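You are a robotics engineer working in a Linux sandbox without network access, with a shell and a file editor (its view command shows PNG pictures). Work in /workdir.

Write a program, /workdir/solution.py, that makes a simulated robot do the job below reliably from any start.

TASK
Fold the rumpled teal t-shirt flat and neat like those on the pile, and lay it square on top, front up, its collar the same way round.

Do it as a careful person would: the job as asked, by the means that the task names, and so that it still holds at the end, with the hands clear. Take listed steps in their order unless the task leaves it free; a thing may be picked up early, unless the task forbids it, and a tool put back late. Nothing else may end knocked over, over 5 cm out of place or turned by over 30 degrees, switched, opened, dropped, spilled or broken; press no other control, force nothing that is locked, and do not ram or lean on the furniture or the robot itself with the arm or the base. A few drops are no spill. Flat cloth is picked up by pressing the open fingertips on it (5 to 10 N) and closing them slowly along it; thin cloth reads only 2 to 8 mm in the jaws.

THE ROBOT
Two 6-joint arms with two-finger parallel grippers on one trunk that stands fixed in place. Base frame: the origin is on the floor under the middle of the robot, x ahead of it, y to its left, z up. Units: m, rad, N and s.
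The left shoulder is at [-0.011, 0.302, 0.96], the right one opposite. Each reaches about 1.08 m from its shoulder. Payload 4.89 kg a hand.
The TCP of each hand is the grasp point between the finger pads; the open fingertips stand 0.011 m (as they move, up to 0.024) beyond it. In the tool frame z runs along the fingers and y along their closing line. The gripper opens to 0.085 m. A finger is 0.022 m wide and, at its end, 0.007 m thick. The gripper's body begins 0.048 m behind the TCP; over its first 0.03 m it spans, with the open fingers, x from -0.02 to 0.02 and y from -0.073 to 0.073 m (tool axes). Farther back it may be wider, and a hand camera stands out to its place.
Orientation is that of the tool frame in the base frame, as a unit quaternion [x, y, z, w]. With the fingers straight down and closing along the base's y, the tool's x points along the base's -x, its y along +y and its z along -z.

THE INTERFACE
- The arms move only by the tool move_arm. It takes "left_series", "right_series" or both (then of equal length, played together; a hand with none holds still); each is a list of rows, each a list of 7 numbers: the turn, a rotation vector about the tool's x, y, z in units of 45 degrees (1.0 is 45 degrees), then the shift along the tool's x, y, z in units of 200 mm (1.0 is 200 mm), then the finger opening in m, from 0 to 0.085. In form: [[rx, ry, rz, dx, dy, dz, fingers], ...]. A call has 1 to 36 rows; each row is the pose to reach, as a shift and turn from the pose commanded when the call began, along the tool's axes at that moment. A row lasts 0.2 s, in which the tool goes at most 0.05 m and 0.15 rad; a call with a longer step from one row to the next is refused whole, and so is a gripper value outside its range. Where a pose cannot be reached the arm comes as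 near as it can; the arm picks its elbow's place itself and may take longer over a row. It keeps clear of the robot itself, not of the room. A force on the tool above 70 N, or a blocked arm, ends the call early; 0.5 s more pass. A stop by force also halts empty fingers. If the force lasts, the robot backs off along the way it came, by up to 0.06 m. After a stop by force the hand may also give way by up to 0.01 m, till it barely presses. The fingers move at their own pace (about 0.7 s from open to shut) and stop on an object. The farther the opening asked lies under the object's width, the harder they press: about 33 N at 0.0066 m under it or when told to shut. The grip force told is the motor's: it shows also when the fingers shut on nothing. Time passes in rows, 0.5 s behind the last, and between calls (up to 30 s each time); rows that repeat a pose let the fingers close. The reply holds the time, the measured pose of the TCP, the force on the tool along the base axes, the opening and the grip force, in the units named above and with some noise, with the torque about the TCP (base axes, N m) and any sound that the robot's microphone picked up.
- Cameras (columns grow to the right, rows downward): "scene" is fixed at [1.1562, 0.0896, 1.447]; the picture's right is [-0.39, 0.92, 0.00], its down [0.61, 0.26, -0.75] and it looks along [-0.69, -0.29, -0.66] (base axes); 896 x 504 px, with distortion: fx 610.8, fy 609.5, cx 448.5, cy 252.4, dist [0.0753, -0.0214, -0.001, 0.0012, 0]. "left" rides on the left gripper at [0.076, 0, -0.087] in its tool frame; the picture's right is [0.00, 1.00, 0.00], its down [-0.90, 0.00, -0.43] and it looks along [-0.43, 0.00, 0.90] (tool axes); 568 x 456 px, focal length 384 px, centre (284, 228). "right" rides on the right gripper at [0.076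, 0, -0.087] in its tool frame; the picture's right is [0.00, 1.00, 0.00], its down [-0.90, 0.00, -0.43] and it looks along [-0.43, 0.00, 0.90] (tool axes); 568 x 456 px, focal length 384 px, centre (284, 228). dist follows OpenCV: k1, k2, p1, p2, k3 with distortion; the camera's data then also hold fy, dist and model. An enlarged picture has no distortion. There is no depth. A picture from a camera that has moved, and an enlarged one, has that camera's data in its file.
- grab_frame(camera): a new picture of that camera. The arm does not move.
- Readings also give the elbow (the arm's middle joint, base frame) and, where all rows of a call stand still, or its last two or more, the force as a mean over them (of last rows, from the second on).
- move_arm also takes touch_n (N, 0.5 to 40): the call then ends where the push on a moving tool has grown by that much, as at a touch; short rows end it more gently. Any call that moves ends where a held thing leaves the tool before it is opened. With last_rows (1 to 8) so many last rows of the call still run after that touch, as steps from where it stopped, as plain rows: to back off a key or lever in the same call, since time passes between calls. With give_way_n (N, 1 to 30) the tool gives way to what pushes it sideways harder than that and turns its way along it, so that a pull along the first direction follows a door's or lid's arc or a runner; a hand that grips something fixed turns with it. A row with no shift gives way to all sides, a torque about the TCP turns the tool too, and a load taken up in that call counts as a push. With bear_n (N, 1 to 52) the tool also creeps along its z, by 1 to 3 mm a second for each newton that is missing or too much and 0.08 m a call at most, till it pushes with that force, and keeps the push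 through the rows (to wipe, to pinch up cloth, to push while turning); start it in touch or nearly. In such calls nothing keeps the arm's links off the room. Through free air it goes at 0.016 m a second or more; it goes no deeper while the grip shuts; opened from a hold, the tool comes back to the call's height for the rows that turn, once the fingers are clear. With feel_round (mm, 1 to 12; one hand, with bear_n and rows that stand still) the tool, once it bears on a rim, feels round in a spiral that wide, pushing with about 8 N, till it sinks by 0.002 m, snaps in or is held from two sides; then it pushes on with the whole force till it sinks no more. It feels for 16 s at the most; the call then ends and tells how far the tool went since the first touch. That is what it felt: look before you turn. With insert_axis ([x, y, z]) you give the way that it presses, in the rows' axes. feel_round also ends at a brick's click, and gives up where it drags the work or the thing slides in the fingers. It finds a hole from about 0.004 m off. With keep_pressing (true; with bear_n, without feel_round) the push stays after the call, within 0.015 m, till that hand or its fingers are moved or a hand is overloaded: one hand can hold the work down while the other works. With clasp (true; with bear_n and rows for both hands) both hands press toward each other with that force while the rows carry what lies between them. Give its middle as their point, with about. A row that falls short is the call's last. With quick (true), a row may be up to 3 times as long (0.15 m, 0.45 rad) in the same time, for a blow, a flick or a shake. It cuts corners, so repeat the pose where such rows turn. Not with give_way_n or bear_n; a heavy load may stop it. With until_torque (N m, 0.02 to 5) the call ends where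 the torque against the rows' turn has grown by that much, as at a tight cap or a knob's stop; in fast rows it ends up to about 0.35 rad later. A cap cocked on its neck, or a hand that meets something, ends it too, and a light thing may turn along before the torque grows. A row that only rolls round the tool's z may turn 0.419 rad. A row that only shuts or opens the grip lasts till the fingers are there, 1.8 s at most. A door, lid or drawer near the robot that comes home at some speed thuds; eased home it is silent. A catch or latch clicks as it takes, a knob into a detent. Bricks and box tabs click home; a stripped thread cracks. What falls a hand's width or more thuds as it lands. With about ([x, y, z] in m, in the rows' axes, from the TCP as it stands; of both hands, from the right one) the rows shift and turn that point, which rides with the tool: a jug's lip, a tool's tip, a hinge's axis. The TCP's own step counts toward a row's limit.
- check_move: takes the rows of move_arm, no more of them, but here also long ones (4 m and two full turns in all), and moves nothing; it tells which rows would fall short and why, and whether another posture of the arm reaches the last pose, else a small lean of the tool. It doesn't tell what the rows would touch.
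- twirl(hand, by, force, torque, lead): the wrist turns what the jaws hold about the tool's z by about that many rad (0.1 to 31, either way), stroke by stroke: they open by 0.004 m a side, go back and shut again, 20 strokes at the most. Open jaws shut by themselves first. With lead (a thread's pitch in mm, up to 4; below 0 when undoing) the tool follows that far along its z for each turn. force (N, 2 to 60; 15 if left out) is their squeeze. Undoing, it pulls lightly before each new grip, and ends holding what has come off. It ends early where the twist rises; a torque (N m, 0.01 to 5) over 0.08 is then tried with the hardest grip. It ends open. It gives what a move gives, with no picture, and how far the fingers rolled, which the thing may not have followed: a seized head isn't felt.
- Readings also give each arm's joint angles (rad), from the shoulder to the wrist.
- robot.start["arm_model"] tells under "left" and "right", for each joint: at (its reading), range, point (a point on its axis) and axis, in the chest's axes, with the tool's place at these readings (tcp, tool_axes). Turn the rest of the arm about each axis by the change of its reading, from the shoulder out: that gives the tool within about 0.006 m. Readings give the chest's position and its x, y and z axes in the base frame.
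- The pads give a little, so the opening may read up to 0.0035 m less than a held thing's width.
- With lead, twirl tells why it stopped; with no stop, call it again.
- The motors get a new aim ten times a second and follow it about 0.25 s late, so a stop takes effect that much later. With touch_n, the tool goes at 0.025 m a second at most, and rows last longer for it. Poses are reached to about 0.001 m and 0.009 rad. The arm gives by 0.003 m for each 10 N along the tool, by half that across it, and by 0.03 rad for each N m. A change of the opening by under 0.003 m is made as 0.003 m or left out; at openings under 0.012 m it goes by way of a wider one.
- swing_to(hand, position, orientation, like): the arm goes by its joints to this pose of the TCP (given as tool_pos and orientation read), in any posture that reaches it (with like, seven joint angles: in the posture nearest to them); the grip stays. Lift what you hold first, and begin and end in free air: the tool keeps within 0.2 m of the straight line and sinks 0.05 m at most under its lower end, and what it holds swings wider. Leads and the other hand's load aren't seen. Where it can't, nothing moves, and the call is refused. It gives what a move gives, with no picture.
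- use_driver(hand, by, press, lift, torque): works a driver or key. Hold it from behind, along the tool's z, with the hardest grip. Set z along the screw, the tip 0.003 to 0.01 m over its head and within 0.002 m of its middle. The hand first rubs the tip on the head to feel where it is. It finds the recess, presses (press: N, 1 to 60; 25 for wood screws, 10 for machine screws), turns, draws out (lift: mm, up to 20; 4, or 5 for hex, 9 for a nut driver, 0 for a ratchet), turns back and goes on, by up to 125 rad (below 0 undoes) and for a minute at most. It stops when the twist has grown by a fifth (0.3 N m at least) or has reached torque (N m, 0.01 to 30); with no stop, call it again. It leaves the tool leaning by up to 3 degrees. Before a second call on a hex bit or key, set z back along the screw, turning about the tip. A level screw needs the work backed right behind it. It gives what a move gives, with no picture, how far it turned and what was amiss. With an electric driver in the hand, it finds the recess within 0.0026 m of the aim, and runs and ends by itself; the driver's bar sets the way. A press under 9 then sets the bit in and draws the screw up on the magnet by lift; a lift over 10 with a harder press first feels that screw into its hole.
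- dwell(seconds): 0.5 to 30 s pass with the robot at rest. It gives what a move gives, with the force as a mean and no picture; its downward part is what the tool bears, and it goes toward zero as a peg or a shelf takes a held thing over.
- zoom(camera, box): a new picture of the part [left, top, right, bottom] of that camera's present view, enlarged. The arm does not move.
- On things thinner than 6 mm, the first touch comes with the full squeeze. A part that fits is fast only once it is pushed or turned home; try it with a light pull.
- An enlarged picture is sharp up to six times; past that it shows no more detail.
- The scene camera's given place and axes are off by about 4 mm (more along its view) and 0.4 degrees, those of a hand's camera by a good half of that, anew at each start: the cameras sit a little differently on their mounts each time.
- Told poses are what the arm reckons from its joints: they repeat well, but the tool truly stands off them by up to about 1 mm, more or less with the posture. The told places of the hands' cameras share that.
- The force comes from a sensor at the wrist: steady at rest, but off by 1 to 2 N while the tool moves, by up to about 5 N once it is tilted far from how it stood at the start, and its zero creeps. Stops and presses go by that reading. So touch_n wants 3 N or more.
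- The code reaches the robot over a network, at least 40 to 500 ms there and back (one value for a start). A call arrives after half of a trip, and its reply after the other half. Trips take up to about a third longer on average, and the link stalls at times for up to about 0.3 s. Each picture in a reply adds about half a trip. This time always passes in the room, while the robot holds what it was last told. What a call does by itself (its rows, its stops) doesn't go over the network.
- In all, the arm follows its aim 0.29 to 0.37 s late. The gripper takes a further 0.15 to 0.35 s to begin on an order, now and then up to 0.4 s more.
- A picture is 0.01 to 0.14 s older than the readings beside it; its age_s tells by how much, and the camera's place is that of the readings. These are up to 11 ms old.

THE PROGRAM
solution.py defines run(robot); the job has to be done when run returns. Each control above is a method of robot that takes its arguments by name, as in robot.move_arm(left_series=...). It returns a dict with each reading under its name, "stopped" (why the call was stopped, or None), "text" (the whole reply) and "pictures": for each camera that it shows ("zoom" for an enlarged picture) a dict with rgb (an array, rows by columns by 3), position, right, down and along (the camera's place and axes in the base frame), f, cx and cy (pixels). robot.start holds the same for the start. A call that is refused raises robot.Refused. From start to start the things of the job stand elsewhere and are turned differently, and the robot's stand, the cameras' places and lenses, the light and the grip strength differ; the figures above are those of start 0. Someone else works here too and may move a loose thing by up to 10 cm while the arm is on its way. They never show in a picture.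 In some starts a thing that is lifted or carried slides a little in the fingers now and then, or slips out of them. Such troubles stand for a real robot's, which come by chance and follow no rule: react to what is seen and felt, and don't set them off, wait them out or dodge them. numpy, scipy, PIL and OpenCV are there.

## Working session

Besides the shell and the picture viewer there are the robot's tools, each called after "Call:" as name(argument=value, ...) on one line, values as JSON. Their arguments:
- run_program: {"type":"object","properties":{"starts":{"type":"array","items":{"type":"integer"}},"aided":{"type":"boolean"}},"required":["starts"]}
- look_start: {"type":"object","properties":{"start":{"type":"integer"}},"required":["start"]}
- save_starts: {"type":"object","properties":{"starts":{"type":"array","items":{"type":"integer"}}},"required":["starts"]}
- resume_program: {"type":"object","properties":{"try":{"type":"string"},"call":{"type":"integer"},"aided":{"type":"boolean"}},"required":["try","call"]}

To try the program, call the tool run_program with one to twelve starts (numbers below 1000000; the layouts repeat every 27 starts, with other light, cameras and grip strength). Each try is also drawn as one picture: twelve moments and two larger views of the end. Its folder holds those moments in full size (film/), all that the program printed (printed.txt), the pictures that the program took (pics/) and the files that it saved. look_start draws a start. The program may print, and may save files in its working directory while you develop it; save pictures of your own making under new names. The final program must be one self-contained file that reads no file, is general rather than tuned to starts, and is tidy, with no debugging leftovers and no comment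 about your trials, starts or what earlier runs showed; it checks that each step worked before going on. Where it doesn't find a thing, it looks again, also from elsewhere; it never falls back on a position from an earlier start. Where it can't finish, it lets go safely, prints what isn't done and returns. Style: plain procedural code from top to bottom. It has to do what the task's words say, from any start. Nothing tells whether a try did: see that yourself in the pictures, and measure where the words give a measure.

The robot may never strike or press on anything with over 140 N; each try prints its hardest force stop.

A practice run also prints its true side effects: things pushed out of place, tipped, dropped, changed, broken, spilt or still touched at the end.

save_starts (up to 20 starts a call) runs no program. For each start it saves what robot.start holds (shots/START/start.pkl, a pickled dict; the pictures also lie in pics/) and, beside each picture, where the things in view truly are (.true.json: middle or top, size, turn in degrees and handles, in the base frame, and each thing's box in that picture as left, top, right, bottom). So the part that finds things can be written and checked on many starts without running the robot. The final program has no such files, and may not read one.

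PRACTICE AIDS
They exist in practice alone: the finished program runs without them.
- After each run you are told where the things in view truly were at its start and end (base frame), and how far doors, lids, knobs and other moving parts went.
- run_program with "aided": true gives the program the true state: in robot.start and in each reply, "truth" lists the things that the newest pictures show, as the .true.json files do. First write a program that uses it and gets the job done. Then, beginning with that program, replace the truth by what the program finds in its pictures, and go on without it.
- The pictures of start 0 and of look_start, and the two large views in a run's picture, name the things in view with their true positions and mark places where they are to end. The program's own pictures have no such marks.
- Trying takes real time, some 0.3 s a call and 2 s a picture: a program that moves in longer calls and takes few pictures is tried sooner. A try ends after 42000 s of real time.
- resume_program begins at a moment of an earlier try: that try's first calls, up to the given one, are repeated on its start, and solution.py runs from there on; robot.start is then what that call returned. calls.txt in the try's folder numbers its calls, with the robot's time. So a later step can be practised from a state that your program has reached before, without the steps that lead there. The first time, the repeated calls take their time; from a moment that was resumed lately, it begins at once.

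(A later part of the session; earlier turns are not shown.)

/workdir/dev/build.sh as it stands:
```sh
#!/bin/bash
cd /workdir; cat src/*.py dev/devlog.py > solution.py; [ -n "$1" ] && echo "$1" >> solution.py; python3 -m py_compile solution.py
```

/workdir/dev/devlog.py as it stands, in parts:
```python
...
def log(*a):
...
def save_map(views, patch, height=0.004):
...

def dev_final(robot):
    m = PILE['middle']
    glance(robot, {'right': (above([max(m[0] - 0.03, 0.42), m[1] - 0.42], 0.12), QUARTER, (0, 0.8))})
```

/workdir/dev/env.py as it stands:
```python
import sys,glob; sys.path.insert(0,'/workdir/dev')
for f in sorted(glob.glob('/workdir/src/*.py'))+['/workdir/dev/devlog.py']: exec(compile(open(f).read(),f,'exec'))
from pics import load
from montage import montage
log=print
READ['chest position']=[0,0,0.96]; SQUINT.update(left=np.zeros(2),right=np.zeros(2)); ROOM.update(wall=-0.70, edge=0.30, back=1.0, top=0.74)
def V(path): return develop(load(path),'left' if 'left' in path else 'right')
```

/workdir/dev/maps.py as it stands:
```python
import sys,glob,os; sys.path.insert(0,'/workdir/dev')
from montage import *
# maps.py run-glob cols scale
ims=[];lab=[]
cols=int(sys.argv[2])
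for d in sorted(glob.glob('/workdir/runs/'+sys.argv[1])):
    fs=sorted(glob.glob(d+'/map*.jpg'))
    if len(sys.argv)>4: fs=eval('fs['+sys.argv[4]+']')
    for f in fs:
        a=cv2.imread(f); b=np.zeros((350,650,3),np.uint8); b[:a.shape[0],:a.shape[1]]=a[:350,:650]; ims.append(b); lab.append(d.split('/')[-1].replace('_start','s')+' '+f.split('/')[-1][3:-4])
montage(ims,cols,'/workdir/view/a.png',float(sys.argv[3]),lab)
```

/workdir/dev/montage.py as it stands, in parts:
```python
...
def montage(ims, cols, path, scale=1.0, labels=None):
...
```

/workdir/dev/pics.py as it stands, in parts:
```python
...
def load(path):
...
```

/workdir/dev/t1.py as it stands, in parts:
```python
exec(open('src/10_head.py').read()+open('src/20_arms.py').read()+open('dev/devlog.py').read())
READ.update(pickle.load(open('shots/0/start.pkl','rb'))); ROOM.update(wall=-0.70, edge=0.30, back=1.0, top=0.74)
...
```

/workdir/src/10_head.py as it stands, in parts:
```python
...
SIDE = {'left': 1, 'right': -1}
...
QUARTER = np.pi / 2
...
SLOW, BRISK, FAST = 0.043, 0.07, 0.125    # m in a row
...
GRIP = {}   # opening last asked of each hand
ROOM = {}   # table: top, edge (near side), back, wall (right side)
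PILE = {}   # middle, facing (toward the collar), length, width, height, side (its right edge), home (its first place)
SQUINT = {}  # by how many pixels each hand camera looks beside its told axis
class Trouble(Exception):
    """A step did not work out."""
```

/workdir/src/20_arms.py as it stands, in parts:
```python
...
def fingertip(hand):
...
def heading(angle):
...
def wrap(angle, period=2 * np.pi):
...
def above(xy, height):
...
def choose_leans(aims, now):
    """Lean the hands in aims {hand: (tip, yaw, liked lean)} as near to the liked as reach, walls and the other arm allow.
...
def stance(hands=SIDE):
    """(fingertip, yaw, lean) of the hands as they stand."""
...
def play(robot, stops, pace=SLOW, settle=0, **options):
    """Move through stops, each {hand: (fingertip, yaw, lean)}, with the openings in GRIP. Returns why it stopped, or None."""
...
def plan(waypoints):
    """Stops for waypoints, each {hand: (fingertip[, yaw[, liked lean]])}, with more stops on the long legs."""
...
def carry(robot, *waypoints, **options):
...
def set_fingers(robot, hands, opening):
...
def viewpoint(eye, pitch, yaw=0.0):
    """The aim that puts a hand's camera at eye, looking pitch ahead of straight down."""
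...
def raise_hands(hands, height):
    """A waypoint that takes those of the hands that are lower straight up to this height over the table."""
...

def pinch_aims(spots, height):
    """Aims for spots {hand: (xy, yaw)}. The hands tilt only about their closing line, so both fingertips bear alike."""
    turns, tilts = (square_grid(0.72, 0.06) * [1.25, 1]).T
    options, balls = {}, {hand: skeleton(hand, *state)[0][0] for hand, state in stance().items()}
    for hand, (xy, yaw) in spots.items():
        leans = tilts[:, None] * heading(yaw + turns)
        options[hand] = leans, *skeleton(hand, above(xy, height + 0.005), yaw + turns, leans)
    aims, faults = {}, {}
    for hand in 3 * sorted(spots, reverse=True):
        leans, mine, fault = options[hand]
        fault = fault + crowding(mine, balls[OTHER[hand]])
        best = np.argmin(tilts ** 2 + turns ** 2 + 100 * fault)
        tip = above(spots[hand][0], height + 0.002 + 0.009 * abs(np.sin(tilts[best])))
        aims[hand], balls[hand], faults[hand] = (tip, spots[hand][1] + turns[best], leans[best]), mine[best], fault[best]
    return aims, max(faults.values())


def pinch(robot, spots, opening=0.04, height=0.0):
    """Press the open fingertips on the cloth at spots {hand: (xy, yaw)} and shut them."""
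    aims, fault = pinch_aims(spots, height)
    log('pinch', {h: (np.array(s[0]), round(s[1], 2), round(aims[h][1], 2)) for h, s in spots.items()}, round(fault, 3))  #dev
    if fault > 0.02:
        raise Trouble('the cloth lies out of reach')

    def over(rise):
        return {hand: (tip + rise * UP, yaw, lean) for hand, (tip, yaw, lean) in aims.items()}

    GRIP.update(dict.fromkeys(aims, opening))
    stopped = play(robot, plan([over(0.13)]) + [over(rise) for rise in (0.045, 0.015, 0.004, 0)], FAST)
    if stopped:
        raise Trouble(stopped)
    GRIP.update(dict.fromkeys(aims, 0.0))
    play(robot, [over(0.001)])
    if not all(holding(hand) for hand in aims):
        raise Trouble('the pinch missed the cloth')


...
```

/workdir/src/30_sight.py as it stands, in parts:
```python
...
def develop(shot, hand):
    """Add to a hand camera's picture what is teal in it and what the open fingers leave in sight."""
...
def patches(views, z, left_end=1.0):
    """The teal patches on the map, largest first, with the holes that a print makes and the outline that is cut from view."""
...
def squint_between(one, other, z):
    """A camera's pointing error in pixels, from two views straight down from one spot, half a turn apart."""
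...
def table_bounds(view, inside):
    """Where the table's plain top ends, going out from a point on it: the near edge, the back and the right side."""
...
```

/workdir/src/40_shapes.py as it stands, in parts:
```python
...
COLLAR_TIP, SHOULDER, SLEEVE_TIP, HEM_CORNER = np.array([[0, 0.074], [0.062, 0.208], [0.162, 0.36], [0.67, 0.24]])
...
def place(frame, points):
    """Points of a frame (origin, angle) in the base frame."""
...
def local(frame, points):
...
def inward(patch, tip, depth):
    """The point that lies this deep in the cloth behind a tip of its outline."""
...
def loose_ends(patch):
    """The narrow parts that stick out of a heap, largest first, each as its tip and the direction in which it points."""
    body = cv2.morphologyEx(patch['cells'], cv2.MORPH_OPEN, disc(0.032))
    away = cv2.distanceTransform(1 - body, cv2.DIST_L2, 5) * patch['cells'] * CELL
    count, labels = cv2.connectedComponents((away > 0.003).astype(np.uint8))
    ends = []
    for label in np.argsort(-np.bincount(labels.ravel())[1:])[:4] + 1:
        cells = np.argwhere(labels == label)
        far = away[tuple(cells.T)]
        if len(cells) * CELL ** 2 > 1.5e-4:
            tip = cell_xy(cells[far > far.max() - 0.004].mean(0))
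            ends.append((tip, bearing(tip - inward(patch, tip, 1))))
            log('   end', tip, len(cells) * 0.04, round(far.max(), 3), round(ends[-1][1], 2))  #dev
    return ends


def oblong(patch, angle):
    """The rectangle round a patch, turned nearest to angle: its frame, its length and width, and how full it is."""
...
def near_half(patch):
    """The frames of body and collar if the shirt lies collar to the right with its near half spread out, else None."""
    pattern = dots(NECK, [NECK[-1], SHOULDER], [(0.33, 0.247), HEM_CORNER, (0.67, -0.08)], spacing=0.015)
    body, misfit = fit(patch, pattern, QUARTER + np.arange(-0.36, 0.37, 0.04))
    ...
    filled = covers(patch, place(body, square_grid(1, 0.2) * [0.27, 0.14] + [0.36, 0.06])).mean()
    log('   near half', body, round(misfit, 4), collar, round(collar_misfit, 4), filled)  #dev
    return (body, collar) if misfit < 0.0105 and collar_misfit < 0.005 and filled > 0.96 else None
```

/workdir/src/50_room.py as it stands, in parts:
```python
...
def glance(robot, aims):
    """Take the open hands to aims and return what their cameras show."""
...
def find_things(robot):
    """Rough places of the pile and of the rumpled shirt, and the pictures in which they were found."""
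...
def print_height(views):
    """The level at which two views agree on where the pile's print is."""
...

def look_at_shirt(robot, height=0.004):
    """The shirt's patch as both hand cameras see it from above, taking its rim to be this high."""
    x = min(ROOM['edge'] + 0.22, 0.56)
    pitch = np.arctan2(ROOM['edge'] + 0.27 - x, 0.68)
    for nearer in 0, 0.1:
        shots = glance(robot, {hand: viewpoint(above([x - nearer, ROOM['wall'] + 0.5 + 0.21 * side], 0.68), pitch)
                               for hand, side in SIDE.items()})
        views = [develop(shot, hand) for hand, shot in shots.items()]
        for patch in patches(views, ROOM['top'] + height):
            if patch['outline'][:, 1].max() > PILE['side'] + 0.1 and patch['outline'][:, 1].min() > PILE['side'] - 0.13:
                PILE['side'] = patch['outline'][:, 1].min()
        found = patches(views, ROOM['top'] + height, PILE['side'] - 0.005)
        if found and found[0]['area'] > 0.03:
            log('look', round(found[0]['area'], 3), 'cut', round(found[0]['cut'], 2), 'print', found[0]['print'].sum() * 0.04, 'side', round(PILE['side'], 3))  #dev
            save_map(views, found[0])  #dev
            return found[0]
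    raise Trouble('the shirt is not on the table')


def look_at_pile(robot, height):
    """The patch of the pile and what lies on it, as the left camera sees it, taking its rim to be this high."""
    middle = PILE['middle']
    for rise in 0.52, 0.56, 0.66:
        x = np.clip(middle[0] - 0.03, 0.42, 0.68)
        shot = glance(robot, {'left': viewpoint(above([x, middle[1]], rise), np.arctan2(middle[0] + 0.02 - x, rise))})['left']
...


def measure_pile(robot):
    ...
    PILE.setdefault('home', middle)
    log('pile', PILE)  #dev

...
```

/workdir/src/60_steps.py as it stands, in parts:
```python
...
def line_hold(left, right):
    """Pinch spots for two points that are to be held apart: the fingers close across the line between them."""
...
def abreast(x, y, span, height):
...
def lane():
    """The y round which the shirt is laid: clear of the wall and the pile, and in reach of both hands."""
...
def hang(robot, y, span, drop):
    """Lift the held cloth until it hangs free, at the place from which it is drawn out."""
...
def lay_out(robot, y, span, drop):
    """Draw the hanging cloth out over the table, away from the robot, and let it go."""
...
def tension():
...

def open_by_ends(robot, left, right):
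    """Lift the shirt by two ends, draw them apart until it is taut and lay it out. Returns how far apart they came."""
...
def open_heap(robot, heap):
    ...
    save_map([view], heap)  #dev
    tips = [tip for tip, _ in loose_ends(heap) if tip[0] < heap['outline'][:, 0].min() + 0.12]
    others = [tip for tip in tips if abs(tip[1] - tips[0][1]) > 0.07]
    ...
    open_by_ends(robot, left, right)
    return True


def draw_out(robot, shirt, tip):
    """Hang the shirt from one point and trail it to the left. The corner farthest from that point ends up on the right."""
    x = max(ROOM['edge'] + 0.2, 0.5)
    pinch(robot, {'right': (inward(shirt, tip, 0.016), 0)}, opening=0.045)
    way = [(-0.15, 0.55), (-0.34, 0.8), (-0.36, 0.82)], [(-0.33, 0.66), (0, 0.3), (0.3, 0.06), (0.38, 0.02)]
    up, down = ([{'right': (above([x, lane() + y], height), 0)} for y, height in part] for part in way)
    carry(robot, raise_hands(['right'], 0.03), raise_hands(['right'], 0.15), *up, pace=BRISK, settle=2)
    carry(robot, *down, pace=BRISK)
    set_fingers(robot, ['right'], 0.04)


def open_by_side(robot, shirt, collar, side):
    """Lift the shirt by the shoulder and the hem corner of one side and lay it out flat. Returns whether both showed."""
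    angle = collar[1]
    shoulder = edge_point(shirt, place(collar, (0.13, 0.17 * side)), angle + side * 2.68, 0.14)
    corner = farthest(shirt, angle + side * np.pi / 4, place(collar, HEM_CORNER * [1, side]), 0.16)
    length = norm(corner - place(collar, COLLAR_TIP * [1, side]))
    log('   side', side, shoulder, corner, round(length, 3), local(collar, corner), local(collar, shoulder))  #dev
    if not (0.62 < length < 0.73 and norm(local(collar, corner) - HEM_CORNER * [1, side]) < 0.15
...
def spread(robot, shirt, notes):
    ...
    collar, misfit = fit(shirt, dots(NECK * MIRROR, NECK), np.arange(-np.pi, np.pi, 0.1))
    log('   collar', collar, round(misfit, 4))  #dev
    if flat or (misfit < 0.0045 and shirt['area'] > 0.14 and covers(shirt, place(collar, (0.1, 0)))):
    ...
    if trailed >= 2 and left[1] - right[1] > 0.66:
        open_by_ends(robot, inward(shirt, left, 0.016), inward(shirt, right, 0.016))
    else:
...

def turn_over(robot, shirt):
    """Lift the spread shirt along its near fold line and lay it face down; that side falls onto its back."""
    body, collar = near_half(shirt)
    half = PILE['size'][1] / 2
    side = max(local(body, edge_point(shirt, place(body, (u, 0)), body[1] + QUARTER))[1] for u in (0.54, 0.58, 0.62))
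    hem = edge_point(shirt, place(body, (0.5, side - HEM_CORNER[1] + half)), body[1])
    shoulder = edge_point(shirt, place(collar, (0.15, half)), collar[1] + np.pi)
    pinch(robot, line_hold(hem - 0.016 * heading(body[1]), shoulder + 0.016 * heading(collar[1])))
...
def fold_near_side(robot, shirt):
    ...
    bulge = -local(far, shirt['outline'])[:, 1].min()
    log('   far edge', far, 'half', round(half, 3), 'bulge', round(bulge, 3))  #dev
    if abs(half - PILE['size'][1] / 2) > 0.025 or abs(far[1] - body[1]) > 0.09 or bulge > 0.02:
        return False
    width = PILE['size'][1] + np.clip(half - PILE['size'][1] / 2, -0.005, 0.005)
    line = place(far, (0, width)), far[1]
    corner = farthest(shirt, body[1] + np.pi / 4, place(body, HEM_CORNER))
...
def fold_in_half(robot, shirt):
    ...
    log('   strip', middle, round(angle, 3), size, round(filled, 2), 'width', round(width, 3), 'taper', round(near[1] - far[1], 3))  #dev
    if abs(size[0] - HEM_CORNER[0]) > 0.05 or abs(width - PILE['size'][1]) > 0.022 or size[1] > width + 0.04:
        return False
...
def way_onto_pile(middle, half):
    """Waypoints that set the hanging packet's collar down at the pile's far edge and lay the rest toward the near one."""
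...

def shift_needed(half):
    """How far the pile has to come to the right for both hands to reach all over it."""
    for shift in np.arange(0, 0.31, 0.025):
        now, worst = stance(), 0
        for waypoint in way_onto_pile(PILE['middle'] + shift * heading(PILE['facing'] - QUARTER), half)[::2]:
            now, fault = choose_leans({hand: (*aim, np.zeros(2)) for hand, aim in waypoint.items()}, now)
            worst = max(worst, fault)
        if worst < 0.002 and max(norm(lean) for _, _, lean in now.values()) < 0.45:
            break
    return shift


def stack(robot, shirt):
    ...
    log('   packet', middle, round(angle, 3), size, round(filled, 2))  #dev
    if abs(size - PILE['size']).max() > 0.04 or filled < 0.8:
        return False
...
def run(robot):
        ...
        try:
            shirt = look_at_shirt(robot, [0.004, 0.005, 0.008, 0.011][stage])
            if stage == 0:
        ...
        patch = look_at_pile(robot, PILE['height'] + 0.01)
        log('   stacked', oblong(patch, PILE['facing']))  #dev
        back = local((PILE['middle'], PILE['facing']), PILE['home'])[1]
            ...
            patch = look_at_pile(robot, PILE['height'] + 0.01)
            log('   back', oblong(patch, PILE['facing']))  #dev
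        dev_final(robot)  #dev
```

View /workdir/view/a.png

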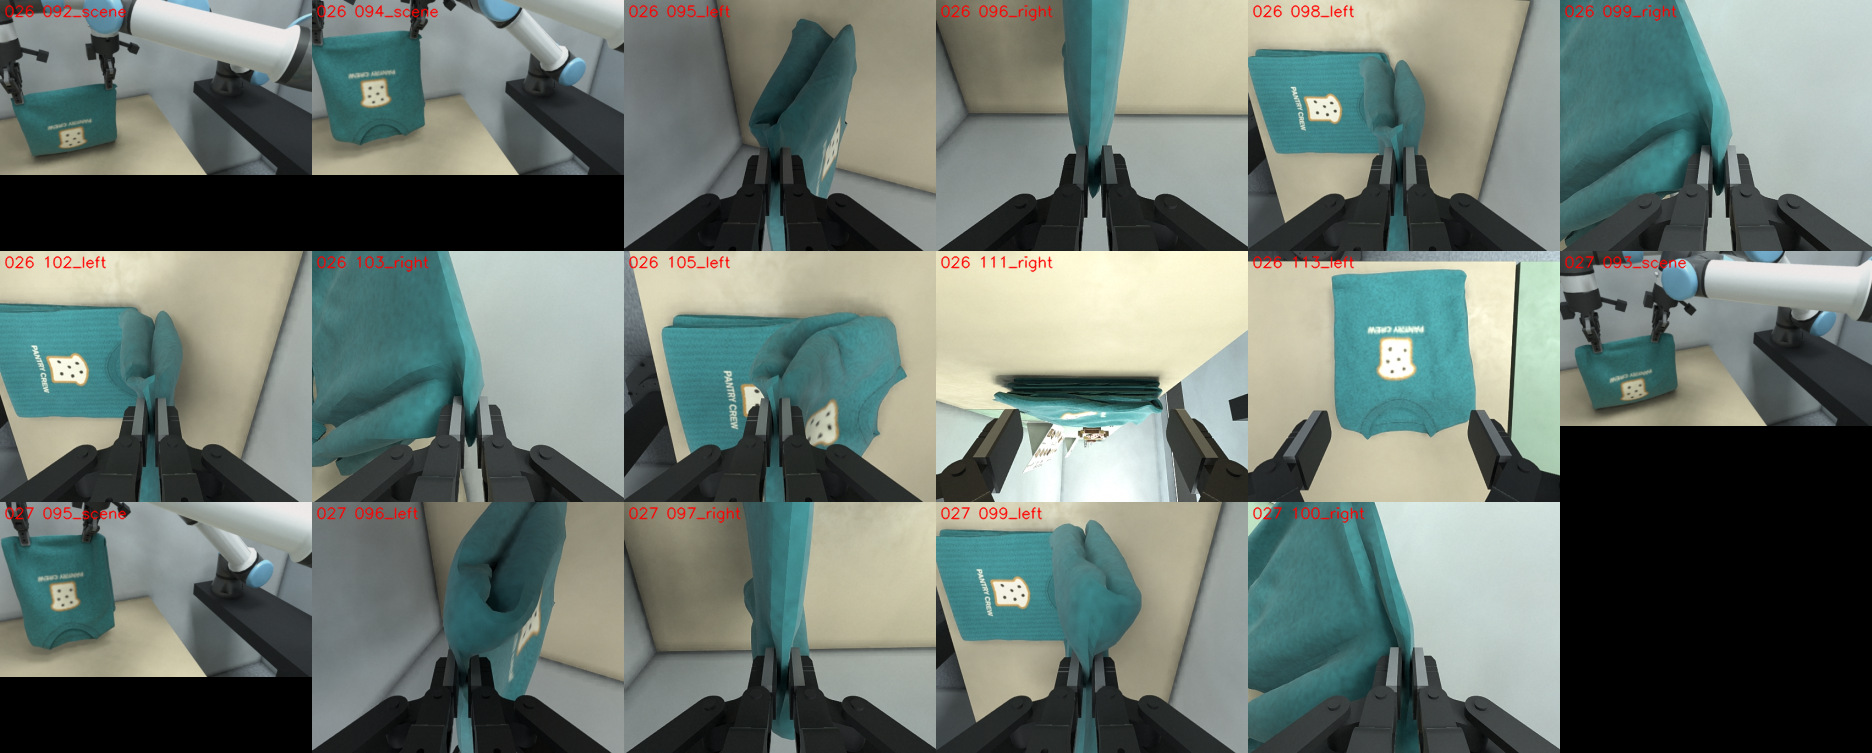

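```bash
cd /workdir; dev/lg 027_start4 136 1000 600 | tail -1; dev/lg 025_start3 80 1000 600 | grep move; ls runs/025_start7/pics/*.png | head -14 | tail -4;  python3 - <<'EOF'
exec(open('/workdir/dev/env.py').read())
ims=[]
for s in (7,4):
    f=sorted(glob.glob(f'runs/025_start{s}/pics/*right.png'))[5]
    a=cv2.imread(f); ims.append(cv2.resize(a[100:252,200:390],(568,456),interpolation=cv2.INTER_CUBIC))
for f in sorted(glob.glob(f'runs/025_start0/pics/*right.png'))[1:4]+sorted(glob.glob(f'runs/025_start4/pics/*right.png'))[1:2]: ims.append(cv2.imread(f))
montage(ims,3,'/workdir/view/a.png',0.9,['7','4','0','0','0','4'])
EOF
```

```text
138.0] move 2 l [.807 .539 1.115] ln[-. -.] off .001 F[.4, -5.6, .8] w.0057 r [.808 .375 1.145] ln[.84 .95] off .033 F[-2.8, 7.2, -4.3] w.0065 ['right hand out of reach, approached as far as the arm can: row 2 (row 2: joint 3 at its end (1 is at the shoulder); short by .034 m and .035 rad)']
8.6] move 1 r [.506 .222 .761] ln[. .] off .001 F[-.2, -.3, -.6] w.0405 
82.5] move 10 q l [.547 .012 1.29] ln[-.21 -.25] off .002 F[.3, -1.0, -.1] w.0852 r [.516 .06 .978] ln[.01 -.1] off .564 F[.0, .2, -.2] w.0848 ['left hand out of reach, approached as far as the arm can: row 4 (row 4: the arm would meet the other arm; short by .005 m and .227 rad)', 'right hand out of reach, approached as far as the arm can: row 4 (row 4: the arm would meet the other arm; short by .09 m and .105 rad)']
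runs/025_start7/pics/019_left.png
runs/025_start7/pics/020_right.png
runs/025_start7/pics/022_right.png
runs/025_start7/pics/035_left.png
```

View /workdir/view/a.png

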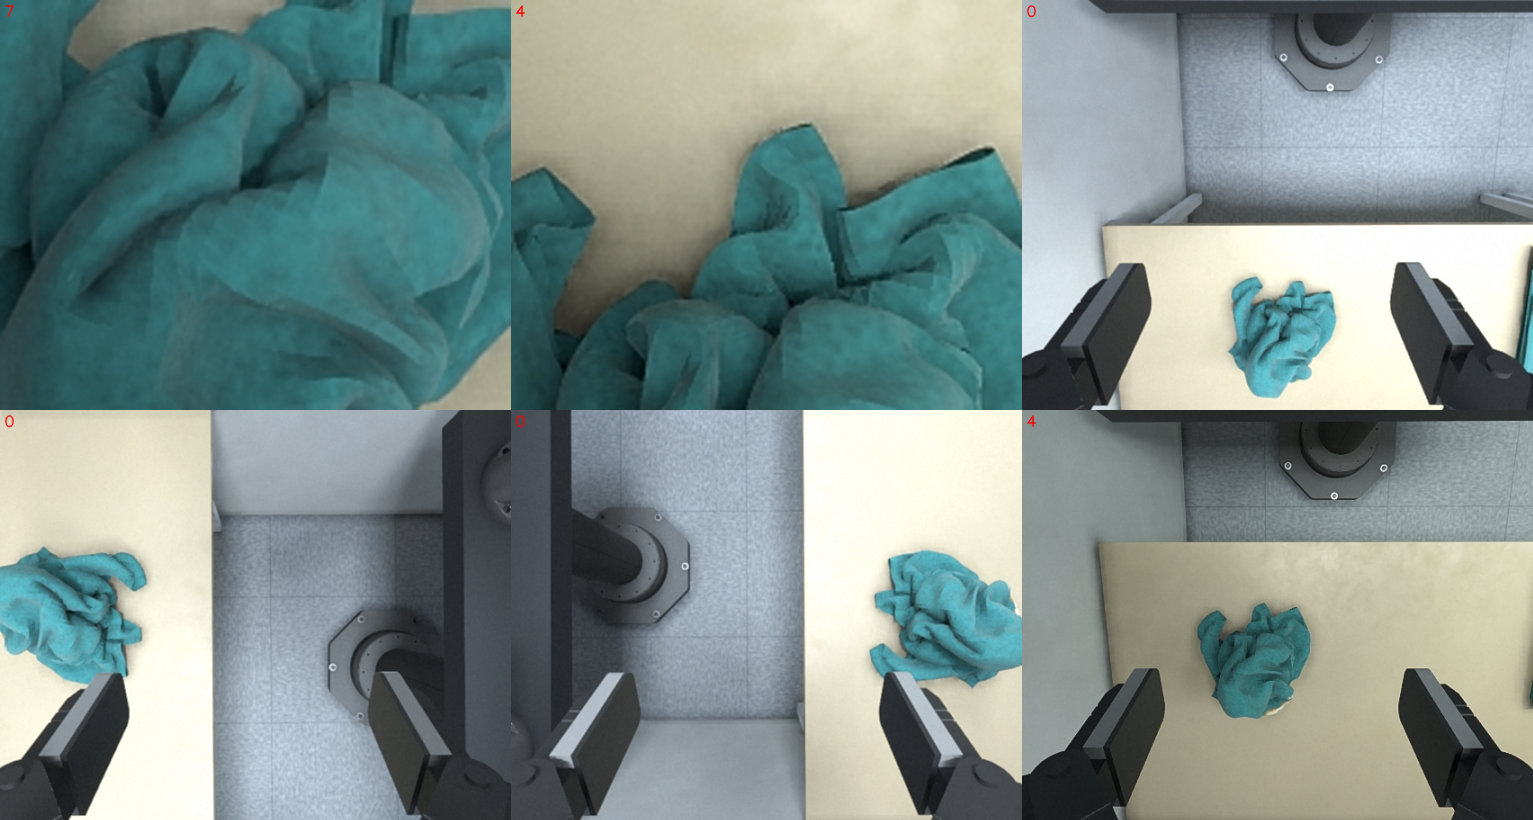

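```bash
cd /workdir; python3 - <<'EOF'
exec(open('/workdir/dev/env.py').read())
import pickle
out=[]
for d in sorted(glob.glob('shots/*/start.pkl')):
    S=pickle.load(open(d,'rb'))
    for h in SIDE:
        p=S['pictures'][h]; R=Rotation.from_quat(S[h+'_orientation']).as_matrix(); t=np.array(S[h+'_tool_pos'])
        c=R.T@(np.array(p['position'])-t); a=R.T@np.array(p['along'])
        F=np.array([p['right'],p['down'],p['along']])
        def pr(q):
            v=F@(t+R@np.array(q)-p['position']); return v[:2]/v[2]
        out.append([*c,*a,p['f'],*pr([0.011,0.0425,0.011]),*pr([-0.011,0.0425,0.011]),*p['rgb'].shape[:2]])
out=np.array(out); print(len(out)); print(out.min(0)); print(out.max(0))
acc=[]
for f in sorted(glob.glob('runs/017_start*/pics/013_right.png')):
    p=load(f); g=p['rgb'].astype(float); dark=(g.max(2)<95)&(g[...,1]-g[...,0]<12); dark[:240]=0
    dark=cv2.morphologyEx(dark.astype(np.uint8),cv2.MORPH_OPEN,np.ones((7,7)))
    n,l=cv2.connectedComponents(dark); m=np.isin(l,[l[430,15],l[430,-15]])&(dark>0)
    r,c=np.nonzero(m); dx=abs(c-p['cx'])/p['f']; dy=(r-p['cy'])/p['f']
    acc.append([dx.min(),dy.min(),(dy-0.85*dx).min()])
print(np.array(acc).T)
EOF
```

```text
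64
[  0.074  -0.002  -0.088  -0.433  -0.002   0.901 383.8     0.367   0.127   0.34    0.275 456.    568.   ]
[  0.076  -0.     -0.086  -0.429   0.003   0.903 383.8     0.38    0.149   0.352   0.297 456.    568.   ]
[[ 0.331  0.328  0.341  0.318  0.336  0.328  0.354  0.328  0.323]
 [ 0.169  0.149  0.143  0.185  0.133  0.151  0.146  0.143  0.146]
 [-0.221 -0.204 -0.245 -0.188 -0.227 -0.205 -0.239 -0.221 -0.214]]
```

```bash
cd /workdir; cat > dev/ed.py <<'EOF'
import re
def sub(path, old, new, count=1):
    p='/workdir/src/'+path if not path.startswith(('/','dev')) else path; s=open(p).read()
    assert s.count(old)>=1, ('missing', old[:60]); assert count==0 or s.count(old)==count, ('count', s.count(old), old[:60])
    open(p,'w').write(s.replace(old,new))
def fn(path, name, new):
    """replace a whole top-level function"""
    p='/workdir/src/'+path; s=open(p).read()
    m=re.search(r'^def %s\(.*?(?=\n\n\n|\Z)'%name, s, re.S|re.M); assert m, name
    end=m.end()
    if not new.strip(): end+=3
    open(p,'w').write(s[:m.start()]+new.strip('\n')+(s[end:] if end<len(s) else '\n'))
EOF
python3 - <<'EOF'
exec(open('dev/ed.py').read())
fn('50_room.py','survey','''
def feel_height(robot, spot, guess):
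    """The level at which the shut left fingers meet something at a spot, coming from a little over guess."""
    GRIP['left'] = 0.0
    carry(robot, *[{'left': (np.r_[spot, guess + rise], 0)} for rise in (0.1, 0.03)], pace=FAST, settle=1)
    if not play(robot, plan([{'left': (np.r_[spot, guess - 0.07], 0)}]), touch_n=4):
        raise Trouble('nothing was felt under the hand')
    level = fingertip('left')[2] - 0.002
    carry(robot, {'left': (np.r_[spot, level + 0.1], 0)}, pace=FAST)
    return level


def survey(robot):
    """True the hand cameras, feel the heights of pile and table and find the table's edges."""
    pile, heap, first = find_things(robot)
    x, y = pile['middle']
    eyes = {'left': above([np.clip(x - 0.18, 0.52, 0.62), y - 0.13], 0.6), 'right': above([np.clip(x - 0.18, 0.52, 0.62), -0.2], 0.6)}
    turned = [glance(robot, {hand: viewpoint(eye, 0, yaw) for hand, eye in eyes.items()}) for yaw in (QUARTER, -QUARTER)]
    for hand in SIDE:
        squint = squint_between(*[develop(shots[hand], hand) for shots in turned], ROOM['top'])
        if squint is not None and norm(squint) < 7:
            SQUINT[hand] = SQUINT[hand] + squint
    seen_top = print_height([develop(shots['left'], 'left') for shots in (first, turned[1])])
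    log('squint', SQUINT, 'pile top', seen_top)  #dev

    nearer = np.clip(x - 0.15, 0.38, 0.54)
    overview = glance(robot, {'left': (above([x, y], 0.25), 0),
                              'right': viewpoint(above([nearer, -0.27], 0.7), np.arctan2(x + 0.12 - nearer, 0.7))})['right']
    ROOM['top'] = seen_top - 0.12
    pile_top = feel_height(robot, [x, y], seen_top + 0.005)
    bare = [max(x - 0.05, 0.5), (pile['outline'][:, 1].min() + heap['outline'][:, 1].max()) / 2]
    ROOM['top'] = feel_height(robot, bare, pile_top - 0.045)
    ROOM.update(table_bounds(develop(overview, 'right'), heap['middle']))
    PILE.update(height=pile_top - ROOM['top'], middle=pile['middle'], side=pile['outline'][:, 1].min())
    log('room', {k: round(v, 3) for k, v in ROOM.items()}, round(PILE['height'], 4))  #dev
''')
fn('50_room.py','look_at_shirt','''
def look_at_shirt(robot, height=0.004):
    """The shirt's patch as both hand cameras see it from above, taking its rim to be this high."""
    x = min(ROOM['edge'] + 0.22, 0.56)
    pitch = np.arctan2(ROOM['edge'] + 0.33 - x, 0.68)
    views, found = [], []
    for aside in 0, 0.08, -0.08:
        shots = glance(robot, {hand: viewpoint(above([x, ROOM['wall'] + 0.49 + 0.225 * side + aside], 0.68), pitch)
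                               for hand, side in SIDE.items()})
        views += [develop(shot, hand) for hand, shot in shots.items()]
        for patch in patches(views, ROOM['top'] + height):
            if patch['outline'][:, 1].max() > PILE['side'] + 0.1 and patch['outline'][:, 1].min() > PILE['side'] - 0.13:
                PILE['side'] = patch['outline'][:, 1].min()
        found = [patch for patch in patches(views, ROOM['top'] + height, PILE['side'] - 0.005) if patch['area'] > 0.02]
        if found and found[0]['cut'] < 0.01:
            break
    if not found:
        raise Trouble('the shirt is not on the table')
    log('look', round(found[0]['area'], 3), 'cut', round(found[0]['cut'], 2), len(views), 'print', round(found[0]['print'].sum() * 0.04))  #dev
    save_map(views, found[0])  #dev
    return found[0]
''')
sub('50_room.py','for rise in 0.52, 0.56, 0.66:','for rise in 0.58, 0.6, 0.68:')
sub('50_room.py',"x = np.clip(middle[0] - 0.03, 0.42, 0.68)","x = np.clip(middle[0] - 0.03, 0.42, 1.22 - rise)")
sub('50_room.py',"log('pile', PILE)","log('pile', middle, round(facing, 3), size)")
sub('40_shapes.py',"    log('   near half', body, round(misfit, 4), collar, round(collar_misfit, 4), filled)  #dev","    if misfit < 0.0125: log('   near half', round(body[1], 2), round(misfit, 4), round(collar_misfit, 4), round(filled, 2))  #dev")
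sub('40_shapes.py',"            log('   end', tip, len(cells) * 0.04, round(far.max(), 3), round(ends[-1][1], 2))  #dev\n","")
sub('20_arms.py',"log('pinch', {h: (np.array(s[0]), round(s[1], 2), round(aims[h][1], 2)) for h, s in spots.items()}, round(fault, 3))","log('pinch', *[np.r_[s[0], s[1], aims[h][1]] for h, s in spots.items()], round(fault, 3))")

S='60_steps.py'
fn(S,'open_by_ends','''
def open_by_ends(robot, spots):
    """Lift the shirt by two ends, draw them apart until it is taut and lay it out."""
    pinch(robot, spots)
    apart = norm(spots['left'][0] - spots['right'][0])
    spans = [span for span in (0.42, 0.51, 0.6, 0.66, 0.69, 0.72) if span > min(apart - 0.03, 0.7)]
    hang(robot, lane(), spans[0], 0.56)
    x, span = fingertip('left')[0], spans[0]
    for wider in spans[1:]:
        if tension() > 2.5:
            break
        span = wider
        carry(robot, abreast(x, lane(), span, 0.55))
    lay_out(robot, lane(), span - 0.02 * (tension() > 4), 0.48)
''')
old=open('src/'+S).read()
sub(S,old[old.index("    tips = [tip for tip, _ in loose_ends(heap)"):old.index("    return True\n\n\ndef draw_out")],'''    ends = [end for end in loose_ends(heap) if end[0][0] < heap['outline'][:, 0].min() + 0.12]
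    others = [end for end in ends if abs(end[0][1] - ends[0][0][1]) > 0.07]
    if not others:
        return False
    pair = sorted([ends[0], min(others, key=lambda end: norm(end[0] - ends[0][0]))], key=lambda end: -end[0][1])
    open_by_ends(robot, {hand: (tip - 0.008 * heading(angle), wrap(angle, np.pi) - SIDE[hand] * QUARTER)
                         for hand, (tip, angle) in zip(SIDE, pair)})
''')
fn(S,'draw_out','''
def draw_out(robot, shirt, tip):
    """Hang the shirt from one point and trail it to the left. The corner farthest from that point ends up on the right."""
    x, first, last = max(ROOM['edge'] + 0.18, 0.5), ROOM['wall'] + 0.09, PILE['side'] - 0.06

    def at(y, height):
        return {'right': (above([x, y], height), 0)}

    park(robot, 'left')
    pinch(robot, {'right': (inward(shirt, tip, 0.012), 0)})
    carry(robot, raise_hands(['right'], 0.03), raise_hands(['right'], 0.15), at(first + 0.2, 0.55), at(first, 0.82), pace=BRISK, settle=3)
    carry(robot, at(first + 0.03, 0.7), at(last - 0.4, 0.33), at(last - 0.1, 0.06), at(last, 0.015), pace=BRISK)
    set_fingers(robot, ['right'], 0.04)
    park(robot, 'right')
''')
sub(S,"open_by_ends(robot, inward(shirt, left, 0.016), inward(shirt, right, 0.016))","open_by_ends(robot, line_hold(inward(shirt, left, 0.014), inward(shirt, right, 0.014)))")
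sub(S,"log('   collar', collar, round(misfit, 4))","log('   collar', collar[0], round(collar[1], 2), round(misfit, 4))")
sub(S,"log('   side', side, shoulder, corner, round(length, 3),","log('   side', side, round(length, 3),")
sub(S,"log('   far edge', far,","log('   far edge', round(far[1], 3),")
sub(S,"0.575","0.582",2)
sub('20_arms.py','def pinch_aims(','''def park(robot, hand):
    carry(robot, raise_hands([hand], 0.15), {hand: (above([0.5, 0.1 + 0.42 * SIDE[hand]], 0.35), 0)}, pace=FAST)


def pinch_aims(''')
# narrower strip
sub(S,'def turn_over(','''def strip_width():
    """How wide the shirt is folded: under the pile's width, since its side folds fill out when it is carried."""
    return PILE['size'][1] - 0.026


def turn_over(''')
sub(S,"    half = PILE['size'][1] / 2\n","    half = strip_width() / 2\n")
sub(S,"place(body, (0.5, side - HEM_CORNER[1] + half))","place(body, (0.5, side - HEM_CORNER[1] + half - 0.003))")
sub(S,"place(collar, (0.15, half))","place(collar, (0.15, half + 0.005))")
sub(S,"half - PILE['size'][1] / 2","half - strip_width() / 2",2)
sub(S,"width = PILE['size'][1] + np.clip","width = strip_width() + 0.008 + np.clip")
sub(S,"line = place(far, (0, width)), far[1]","line = place(far, (0, width)), far[1] - 0.02")
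sub(S,"abs(width - PILE['size'][1]) > 0.022","abs(width - strip_width()) > 0.022")
sub(S,"if abs(size - PILE['size']).max() > 0.04 or","if abs(size - [PILE['size'][0] - 0.01, strip_width() + 0.01]).max() > 0.035 or")
fn(S,'shift_needed','''
def shift_needed(half):
    """How far the pile has to come to the right for both hands to reach all over it with room to spare."""
    for shift in np.arange(0, 0.33, 0.04):
        now, worst = stance(), 0
        for waypoint in way_onto_pile(PILE['middle'] + (shift - 0.05) * heading(PILE['facing'] - QUARTER), half)[::2]:
            now, fault = choose_leans({hand: (*aim, np.zeros(2)) for hand, aim in waypoint.items()}, now)
            worst = max(worst, fault)
        if worst < 0.002:
            break
    return shift
''')
sub(S,"log('   stacked', oblong(patch, PILE['facing']))","log('   stacked', *oblong(patch, PILE['facing'])[1:], profile(patch))")
sub(S,"log('   back', oblong(patch, PILE['facing']))","log('   back', oblong(patch, PILE['facing'])[0][0])")
sub('dev/devlog.py','def dev_final','''def profile(patch):
    P = local((PILE['middle'], PILE['facing']), patch['outline'])
    return np.array([P[:, 0].min(), P[:, 0].max()]), np.rint(1000 * np.array([[f(P[abs(P[:, 0] - u) < 0.03, 1]) for u in np.arange(-0.14, 0.13, 0.05)] for f in (np.min, np.max)])).astype(int).tolist()

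def dev_final''')
EOF
cat > dev/sum <<'EOF'
#!/bin/bash
# sum run-number [grep -E pattern]
for d in /workdir/runs/$1_*; do echo "--- ${d##*/}"; dev/lg ${d##*/} 0 100000 900 | sed -E 's/^([0-9.]*\]) move .*(\[.(left|right) hand out of reach, approached as far as the arm can)/\1 SHORT \3/; s/^([0-9.]*\]) move .*(stopped in row.{0,70}).*/\1 STOP \2/' | grep -v -e '] move' -e '] truth' -e '=== stage' -e 'changed by as much' | grep -E "${2:-.}" | cut -c1-200; done
EOF
chmod +x dev/sum; sed -i 's#s/0\\././g#s/\\([^0-9]\\)0\\./\\1./g#' dev/lg; dev/build.sh; dev/lg 025_start2 150 151
```

```text
150.3] move 16 l [.51 .518 .797] ln[.01 .] off .003 F[2.1, -.5, 3.1] w.0063 r [.521 .275 .799] ln[.01 .01] off .003 F[1.0, .9, 1.7] w.005 
```

Call:
run_program(starts=[7,3,0,1,9,10], aided=true)

```text
start 7: the program ran to its end; ended at 113 s after 71 calls; force stops 0; side effects: none; picture: runs/028_start7/film.png
truly, at the start (base frame, m): rumpled teal t-shirt middle [0.403, -0.271, 0.783], its own corners (two of the hem, then the upper outer ends) [[0.284, -0.215, 0.745], [0.43, -0.27, 0.747], [0.273, -0.34, 0.742], [0.352, -0.183, 0.741]], the middle of its top edge [0.516, -0.357, 0.746], 14% lying open
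truly, at the end (base frame, m): rumpled teal t-shirt middle [0.666, -0.145, 0.748], its own corners (two of the hem, then the upper outer ends) [[0.668, 0.212, 0.762], [0.684, 0.213, 0.749], [0.562, -0.338, 0.748], [0.749, -0.306, 0.764]], the middle of its top edge [0.668, -0.447, 0.742], 46% lying open

start 3: the program ran to its end; ended at 98 s after 63 calls; force stops 0; side effects: none; picture: runs/028_start3/film.png
truly, at the start (base frame, m): rumpled teal t-shirt middle [0.518, -0.379, 0.783], its own corners (two of the hem, then the upper outer ends) [[0.389, -0.349, 0.745], [0.544, -0.372, 0.747], [0.405, -0.473, 0.742], [0.449, -0.303, 0.741]], the middle of its top edge [0.647, -0.439, 0.746], 14% lying open
truly, at the end (base frame, m): rumpled teal t-shirt middle [0.642, -0.193, 0.747], its own corners (two of the hem, then the upper outer ends) [[0.489, 0.138, 0.742], [0.725, 0.152, 0.744], [0.623, -0.37, 0.754], [0.38, -0.344, 0.742]], the middle of its top edge [0.726, -0.477, 0.742], 74% lying open

start 0: the program ran to its end; ended at 194 s after 90 calls; force stops 0; side effects: none; picture: runs/028_start0/film.png
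truly, at the start (base frame, m): rumpled teal t-shirt middle [0.845, -0.211, 0.783], its own corners (two of the hem, then the upper outer ends) [[0.723, -0.163, 0.745], [0.872, -0.208, 0.747], [0.72, -0.288, 0.742], [0.789, -0.126, 0.741]], the middle of its top edge [0.964, -0.29, 0.746], 14% lying open
truly, at the end (base frame, m): rumpled teal t-shirt middle [0.775, 0.494, 0.792], its own corners (two of the hem, then the upper outer ends) [[0.93, 0.589, 0.784], [0.94, 0.384, 0.784], [0.872, 0.519, 0.796], [0.842, 0.497, 0.788]], the middle of its top edge [0.941, 0.517, 0.781], 28% lying open; folded teal t-shirt middle [0.804, 0.482, 0.769], turned -87.0 degrees

start 1: the program ran to its end; ended at 38 s after 27 calls; force stops 0; side effects: shirt is still touched; picture: runs/028_start1/film.png
truly, at the start (base frame, m): rumpled teal t-shirt middle [0.752, -0.239, 0.783], its own corners (two of the hem, then the upper outer ends) [[0.622, -0.264, 0.745], [0.773, -0.222, 0.747], [0.687, -0.371, 0.742], [0.658, -0.197, 0.741]], the middle of its top edge [0.894, -0.242, 0.746], 14% lying open
truly, at the end (base frame, m): rumpled teal t-shirt middle [0.746, -0.241, 0.781], its own corners (two of the hem, then the upper outer ends) [[0.632, -0.253, 0.743], [0.771, -0.223, 0.745], [0.68, -0.374, 0.742], [0.655, -0.195, 0.741]], the middle of its top edge [0.894, -0.243, 0.746], 14% lying open

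start 9: the program ran to its end; ended at 117 s after 62 calls; force stops 0; side effects: none; picture: runs/028_start9/film.png
truly, at the start (base frame, m): rumpled teal t-shirt middle [0.541, -0.276, 0.783], its own corners (two of the hem, then the upper outer ends) [[0.414, -0.24, 0.745], [0.568, -0.271, 0.747], [0.424, -0.365, 0.742], [0.477, -0.197, 0.741]], the middle of its top edge [0.667, -0.343, 0.746], 14% lying open
truly, at the end (base frame, m): rumpled teal t-shirt middle [0.71, -0.143, 0.748], its own corners (two of the hem, then the upper outer ends) [[0.72, 0.204, 0.752], [0.744, 0.214, 0.758], [0.609, -0.332, 0.75], [0.798, -0.332, 0.751]], the middle of its top edge [0.709, -0.444, 0.742], 45% lying open

start 10: the program ran to its end; ended at 97 s after 54 calls; force stops 0; side effects: none; picture: runs/028_start10/film.png
truly, at the start (base frame, m): rumpled teal t-shirt middle [0.716, -0.304, 0.783], its own corners (two of the hem, then the upper outer ends) [[0.584, -0.313, 0.745], [0.739, -0.289, 0.747], [0.636, -0.427, 0.742], [0.628, -0.251, 0.741]], the middle of its top edge [0.857, -0.324, 0.746], 14% lying open
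truly, at the end (base frame, m): rumpled teal t-shirt middle [0.865, -0.172, 0.745], its own corners (two of the hem, then the upper outer ends) [[0.709, 0.196, 0.746], [0.954, 0.178, 0.747], [0.815, -0.37, 0.752], [0.572, -0.338, 0.743]], the middle of its top edge [0.92, -0.468, 0.742], 72% lying open
```

```bash
cd /workdir; dev/sum 028 | grep -v -e pinch -e collar; python3 dev/maps.py '028_*' 6 0.48 '3:8]+fs[-1:'
```

```text
--- 028_start0
9.7] squint {'left': ([-1.445, 1.271]), 'right': ([-2.083, .951])} pile top .7694922065171833
25.7] room {'top': .74, 'wall': -.596, 'back': 1.29, 'edge': .592} .0388
29.3] pile [.808 .487] .017 [.352 .278]
32.1] look .041 cut .0 2 print 0
62.7] look .223 cut .0 2 print 0
62.7] side 1 .693 [.68 .207] [.062 .204]
85.2] look .279 cut .0 2 print 102
85.2] near half 1.51 .0035 .0011 1.0
85.2] near half 1.51 .0035 .0011 1.0
105.3] look .248 cut .0 2 print 0
105.3] near half 1.56 .0028 .0005 1.0
105.3] far edge 1.57 half .118 bulge .013
123.9] look .161 cut .0 2 print 0
123.9] strip [.763 -.128] 1.556 [.684 .256] .92 width .245 taper -.001
142.5] look .079 cut .0 2 print 0
142.5] packet [.761 -.292] 1.546 [.337 .262] .9
145.9] pile [.807 .487] .009 [.35 .278]
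145.9] shift .32
155.8] pile [.812 .161] .042 [.352 .284]
180.6] stacked [.352 .309] .8618729625489547 (([-.187, .165]), [[-138, -137, -138, -141, -144, -138], [137, 140, 146, 154, 161, 165]])
189.8] back [.785 .493]
--- 028_start1
9.1] squint {'left': ([-1.284, 3.033]), 'right': ([-.319, -.163])} pile top .7681258431796669
24.1] room {'top': .74, 'wall': -.594, 'back': 1.29, 'edge': .598} .0375
26.7] pile [.811 .487] .008 [.352 .278]
29.2] look .038 cut .0 2 print 0
--- 028_start10
8.6] squint {'left': ([-.798, -.802]), 'right': ([1.13 , -3.034])} pile top .7647594115127969
23.1] room {'top': .74, 'wall': -.646, 'back': 1.19, 'edge': .494} .0381
25.6] pile [.709 .438] .016 [.349 .275]
28.0] look .039 cut .0 2 print 0
55.8] look .219 cut .0 2 print 0
55.8] side 1 .685 [.673 .204] [.064 .203]
78.2] look .287 cut .0 2 print 95
78.2] near half 1.55 .0019 .0013 1.0
78.2] near half 1.55 .0019 .0013 1.0
96.6] look .241 cut .0 2 print 0
96.6] near half 1.53 .003 .0008 1.0
96.6] far edge 1.556 half .105 bulge .021
96.6] MISFIT at stage 1
--- 028_start3
8.6] squint {'left': ([.799, .321]), 'right': ([-1.77 , -3.519])} pile top .7710378346863298
22.4] room {'top': .74, 'wall': -.696, 'back': .976, 'edge': .296} .0368
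24.9] pile [.511 .387] .016 [.353 .277]
27.2] look .038 cut .0 2 print 0
55.9] look .211 cut .0 4 print 0
55.9] side 1 .691 [.679 .2] [.064 .203]
77.2] look .275 cut .0 4 print 104
77.2] near half 1.49 .0067 .0014 1.0
77.2] near half 1.49 .0067 .0014 1.0
97.0] look .246 cut .0 4 print 0
97.0] near half 1.96 .0071 .0073 .93
97.0] MISFIT at stage 1
--- 028_start7
8.7] squint {'left': ([-.161, 1.76]), 'right': ([-.317, -1.122])} pile top .7667091007767428
22.4] room {'top': .74, 'wall': -.592, 'back': .88, 'edge': .196} .0363
24.7] pile [.411 .489] .016 [.354 .277]
26.9] look .037 cut .0 2 print 0
54.8] look .217 cut .0 4 print 0
54.8] side 1 .672 [.647 .255] [.06 .205]
75.2] look .283 cut .0 2 print 105
75.2] near half 1.56 .0023 .0019 1.0
75.2] near half 1.56 .0023 .0019 1.0
95.2] look .241 cut .0 4 print 0
95.2] near half 1.57 .0021 .0006 1.0
95.2] far edge 1.57 half .107 bulge .015
112.2] look .15 cut .0 4 print 0
112.2] strip [.669 -.12] 1.571 [.674 .252] .88 width .229 taper -.031
112.2] MISFIT at stage 2
--- 028_start9
9.3] squint {'left': ([.477, -.801]), 'right': ([.16, .16])} pile top .7693910388418127
24.6] room {'top': .74, 'wall': -.592, 'back': .99, 'edge': .298} .0367
27.3] pile [.512 .487] .008 [.358 .281]
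30.1] look .037 cut .0 2 print 0
58.4] look .208 cut .0 2 print 0
58.4] side 1 .695 [.686 .187] [.065 .203]
80.0] look .281 cut .0 2 print 90
80.0] near half 1.55 .0036 .0014 1.0
80.0] near half 1.55 .0036 .0014 1.0
100.1] look .248 cut .0 2 print 0
100.1] near half 1.56 .0031 .0008 1.0
100.1] far edge 1.563 half .114 bulge .016
115.9] look .152 cut .0 2 print 0
115.9] strip [.709 -.121] 1.578 [.679 .252] .89 width .233 taper -.045
115.9] MISFIT at stage 2
```

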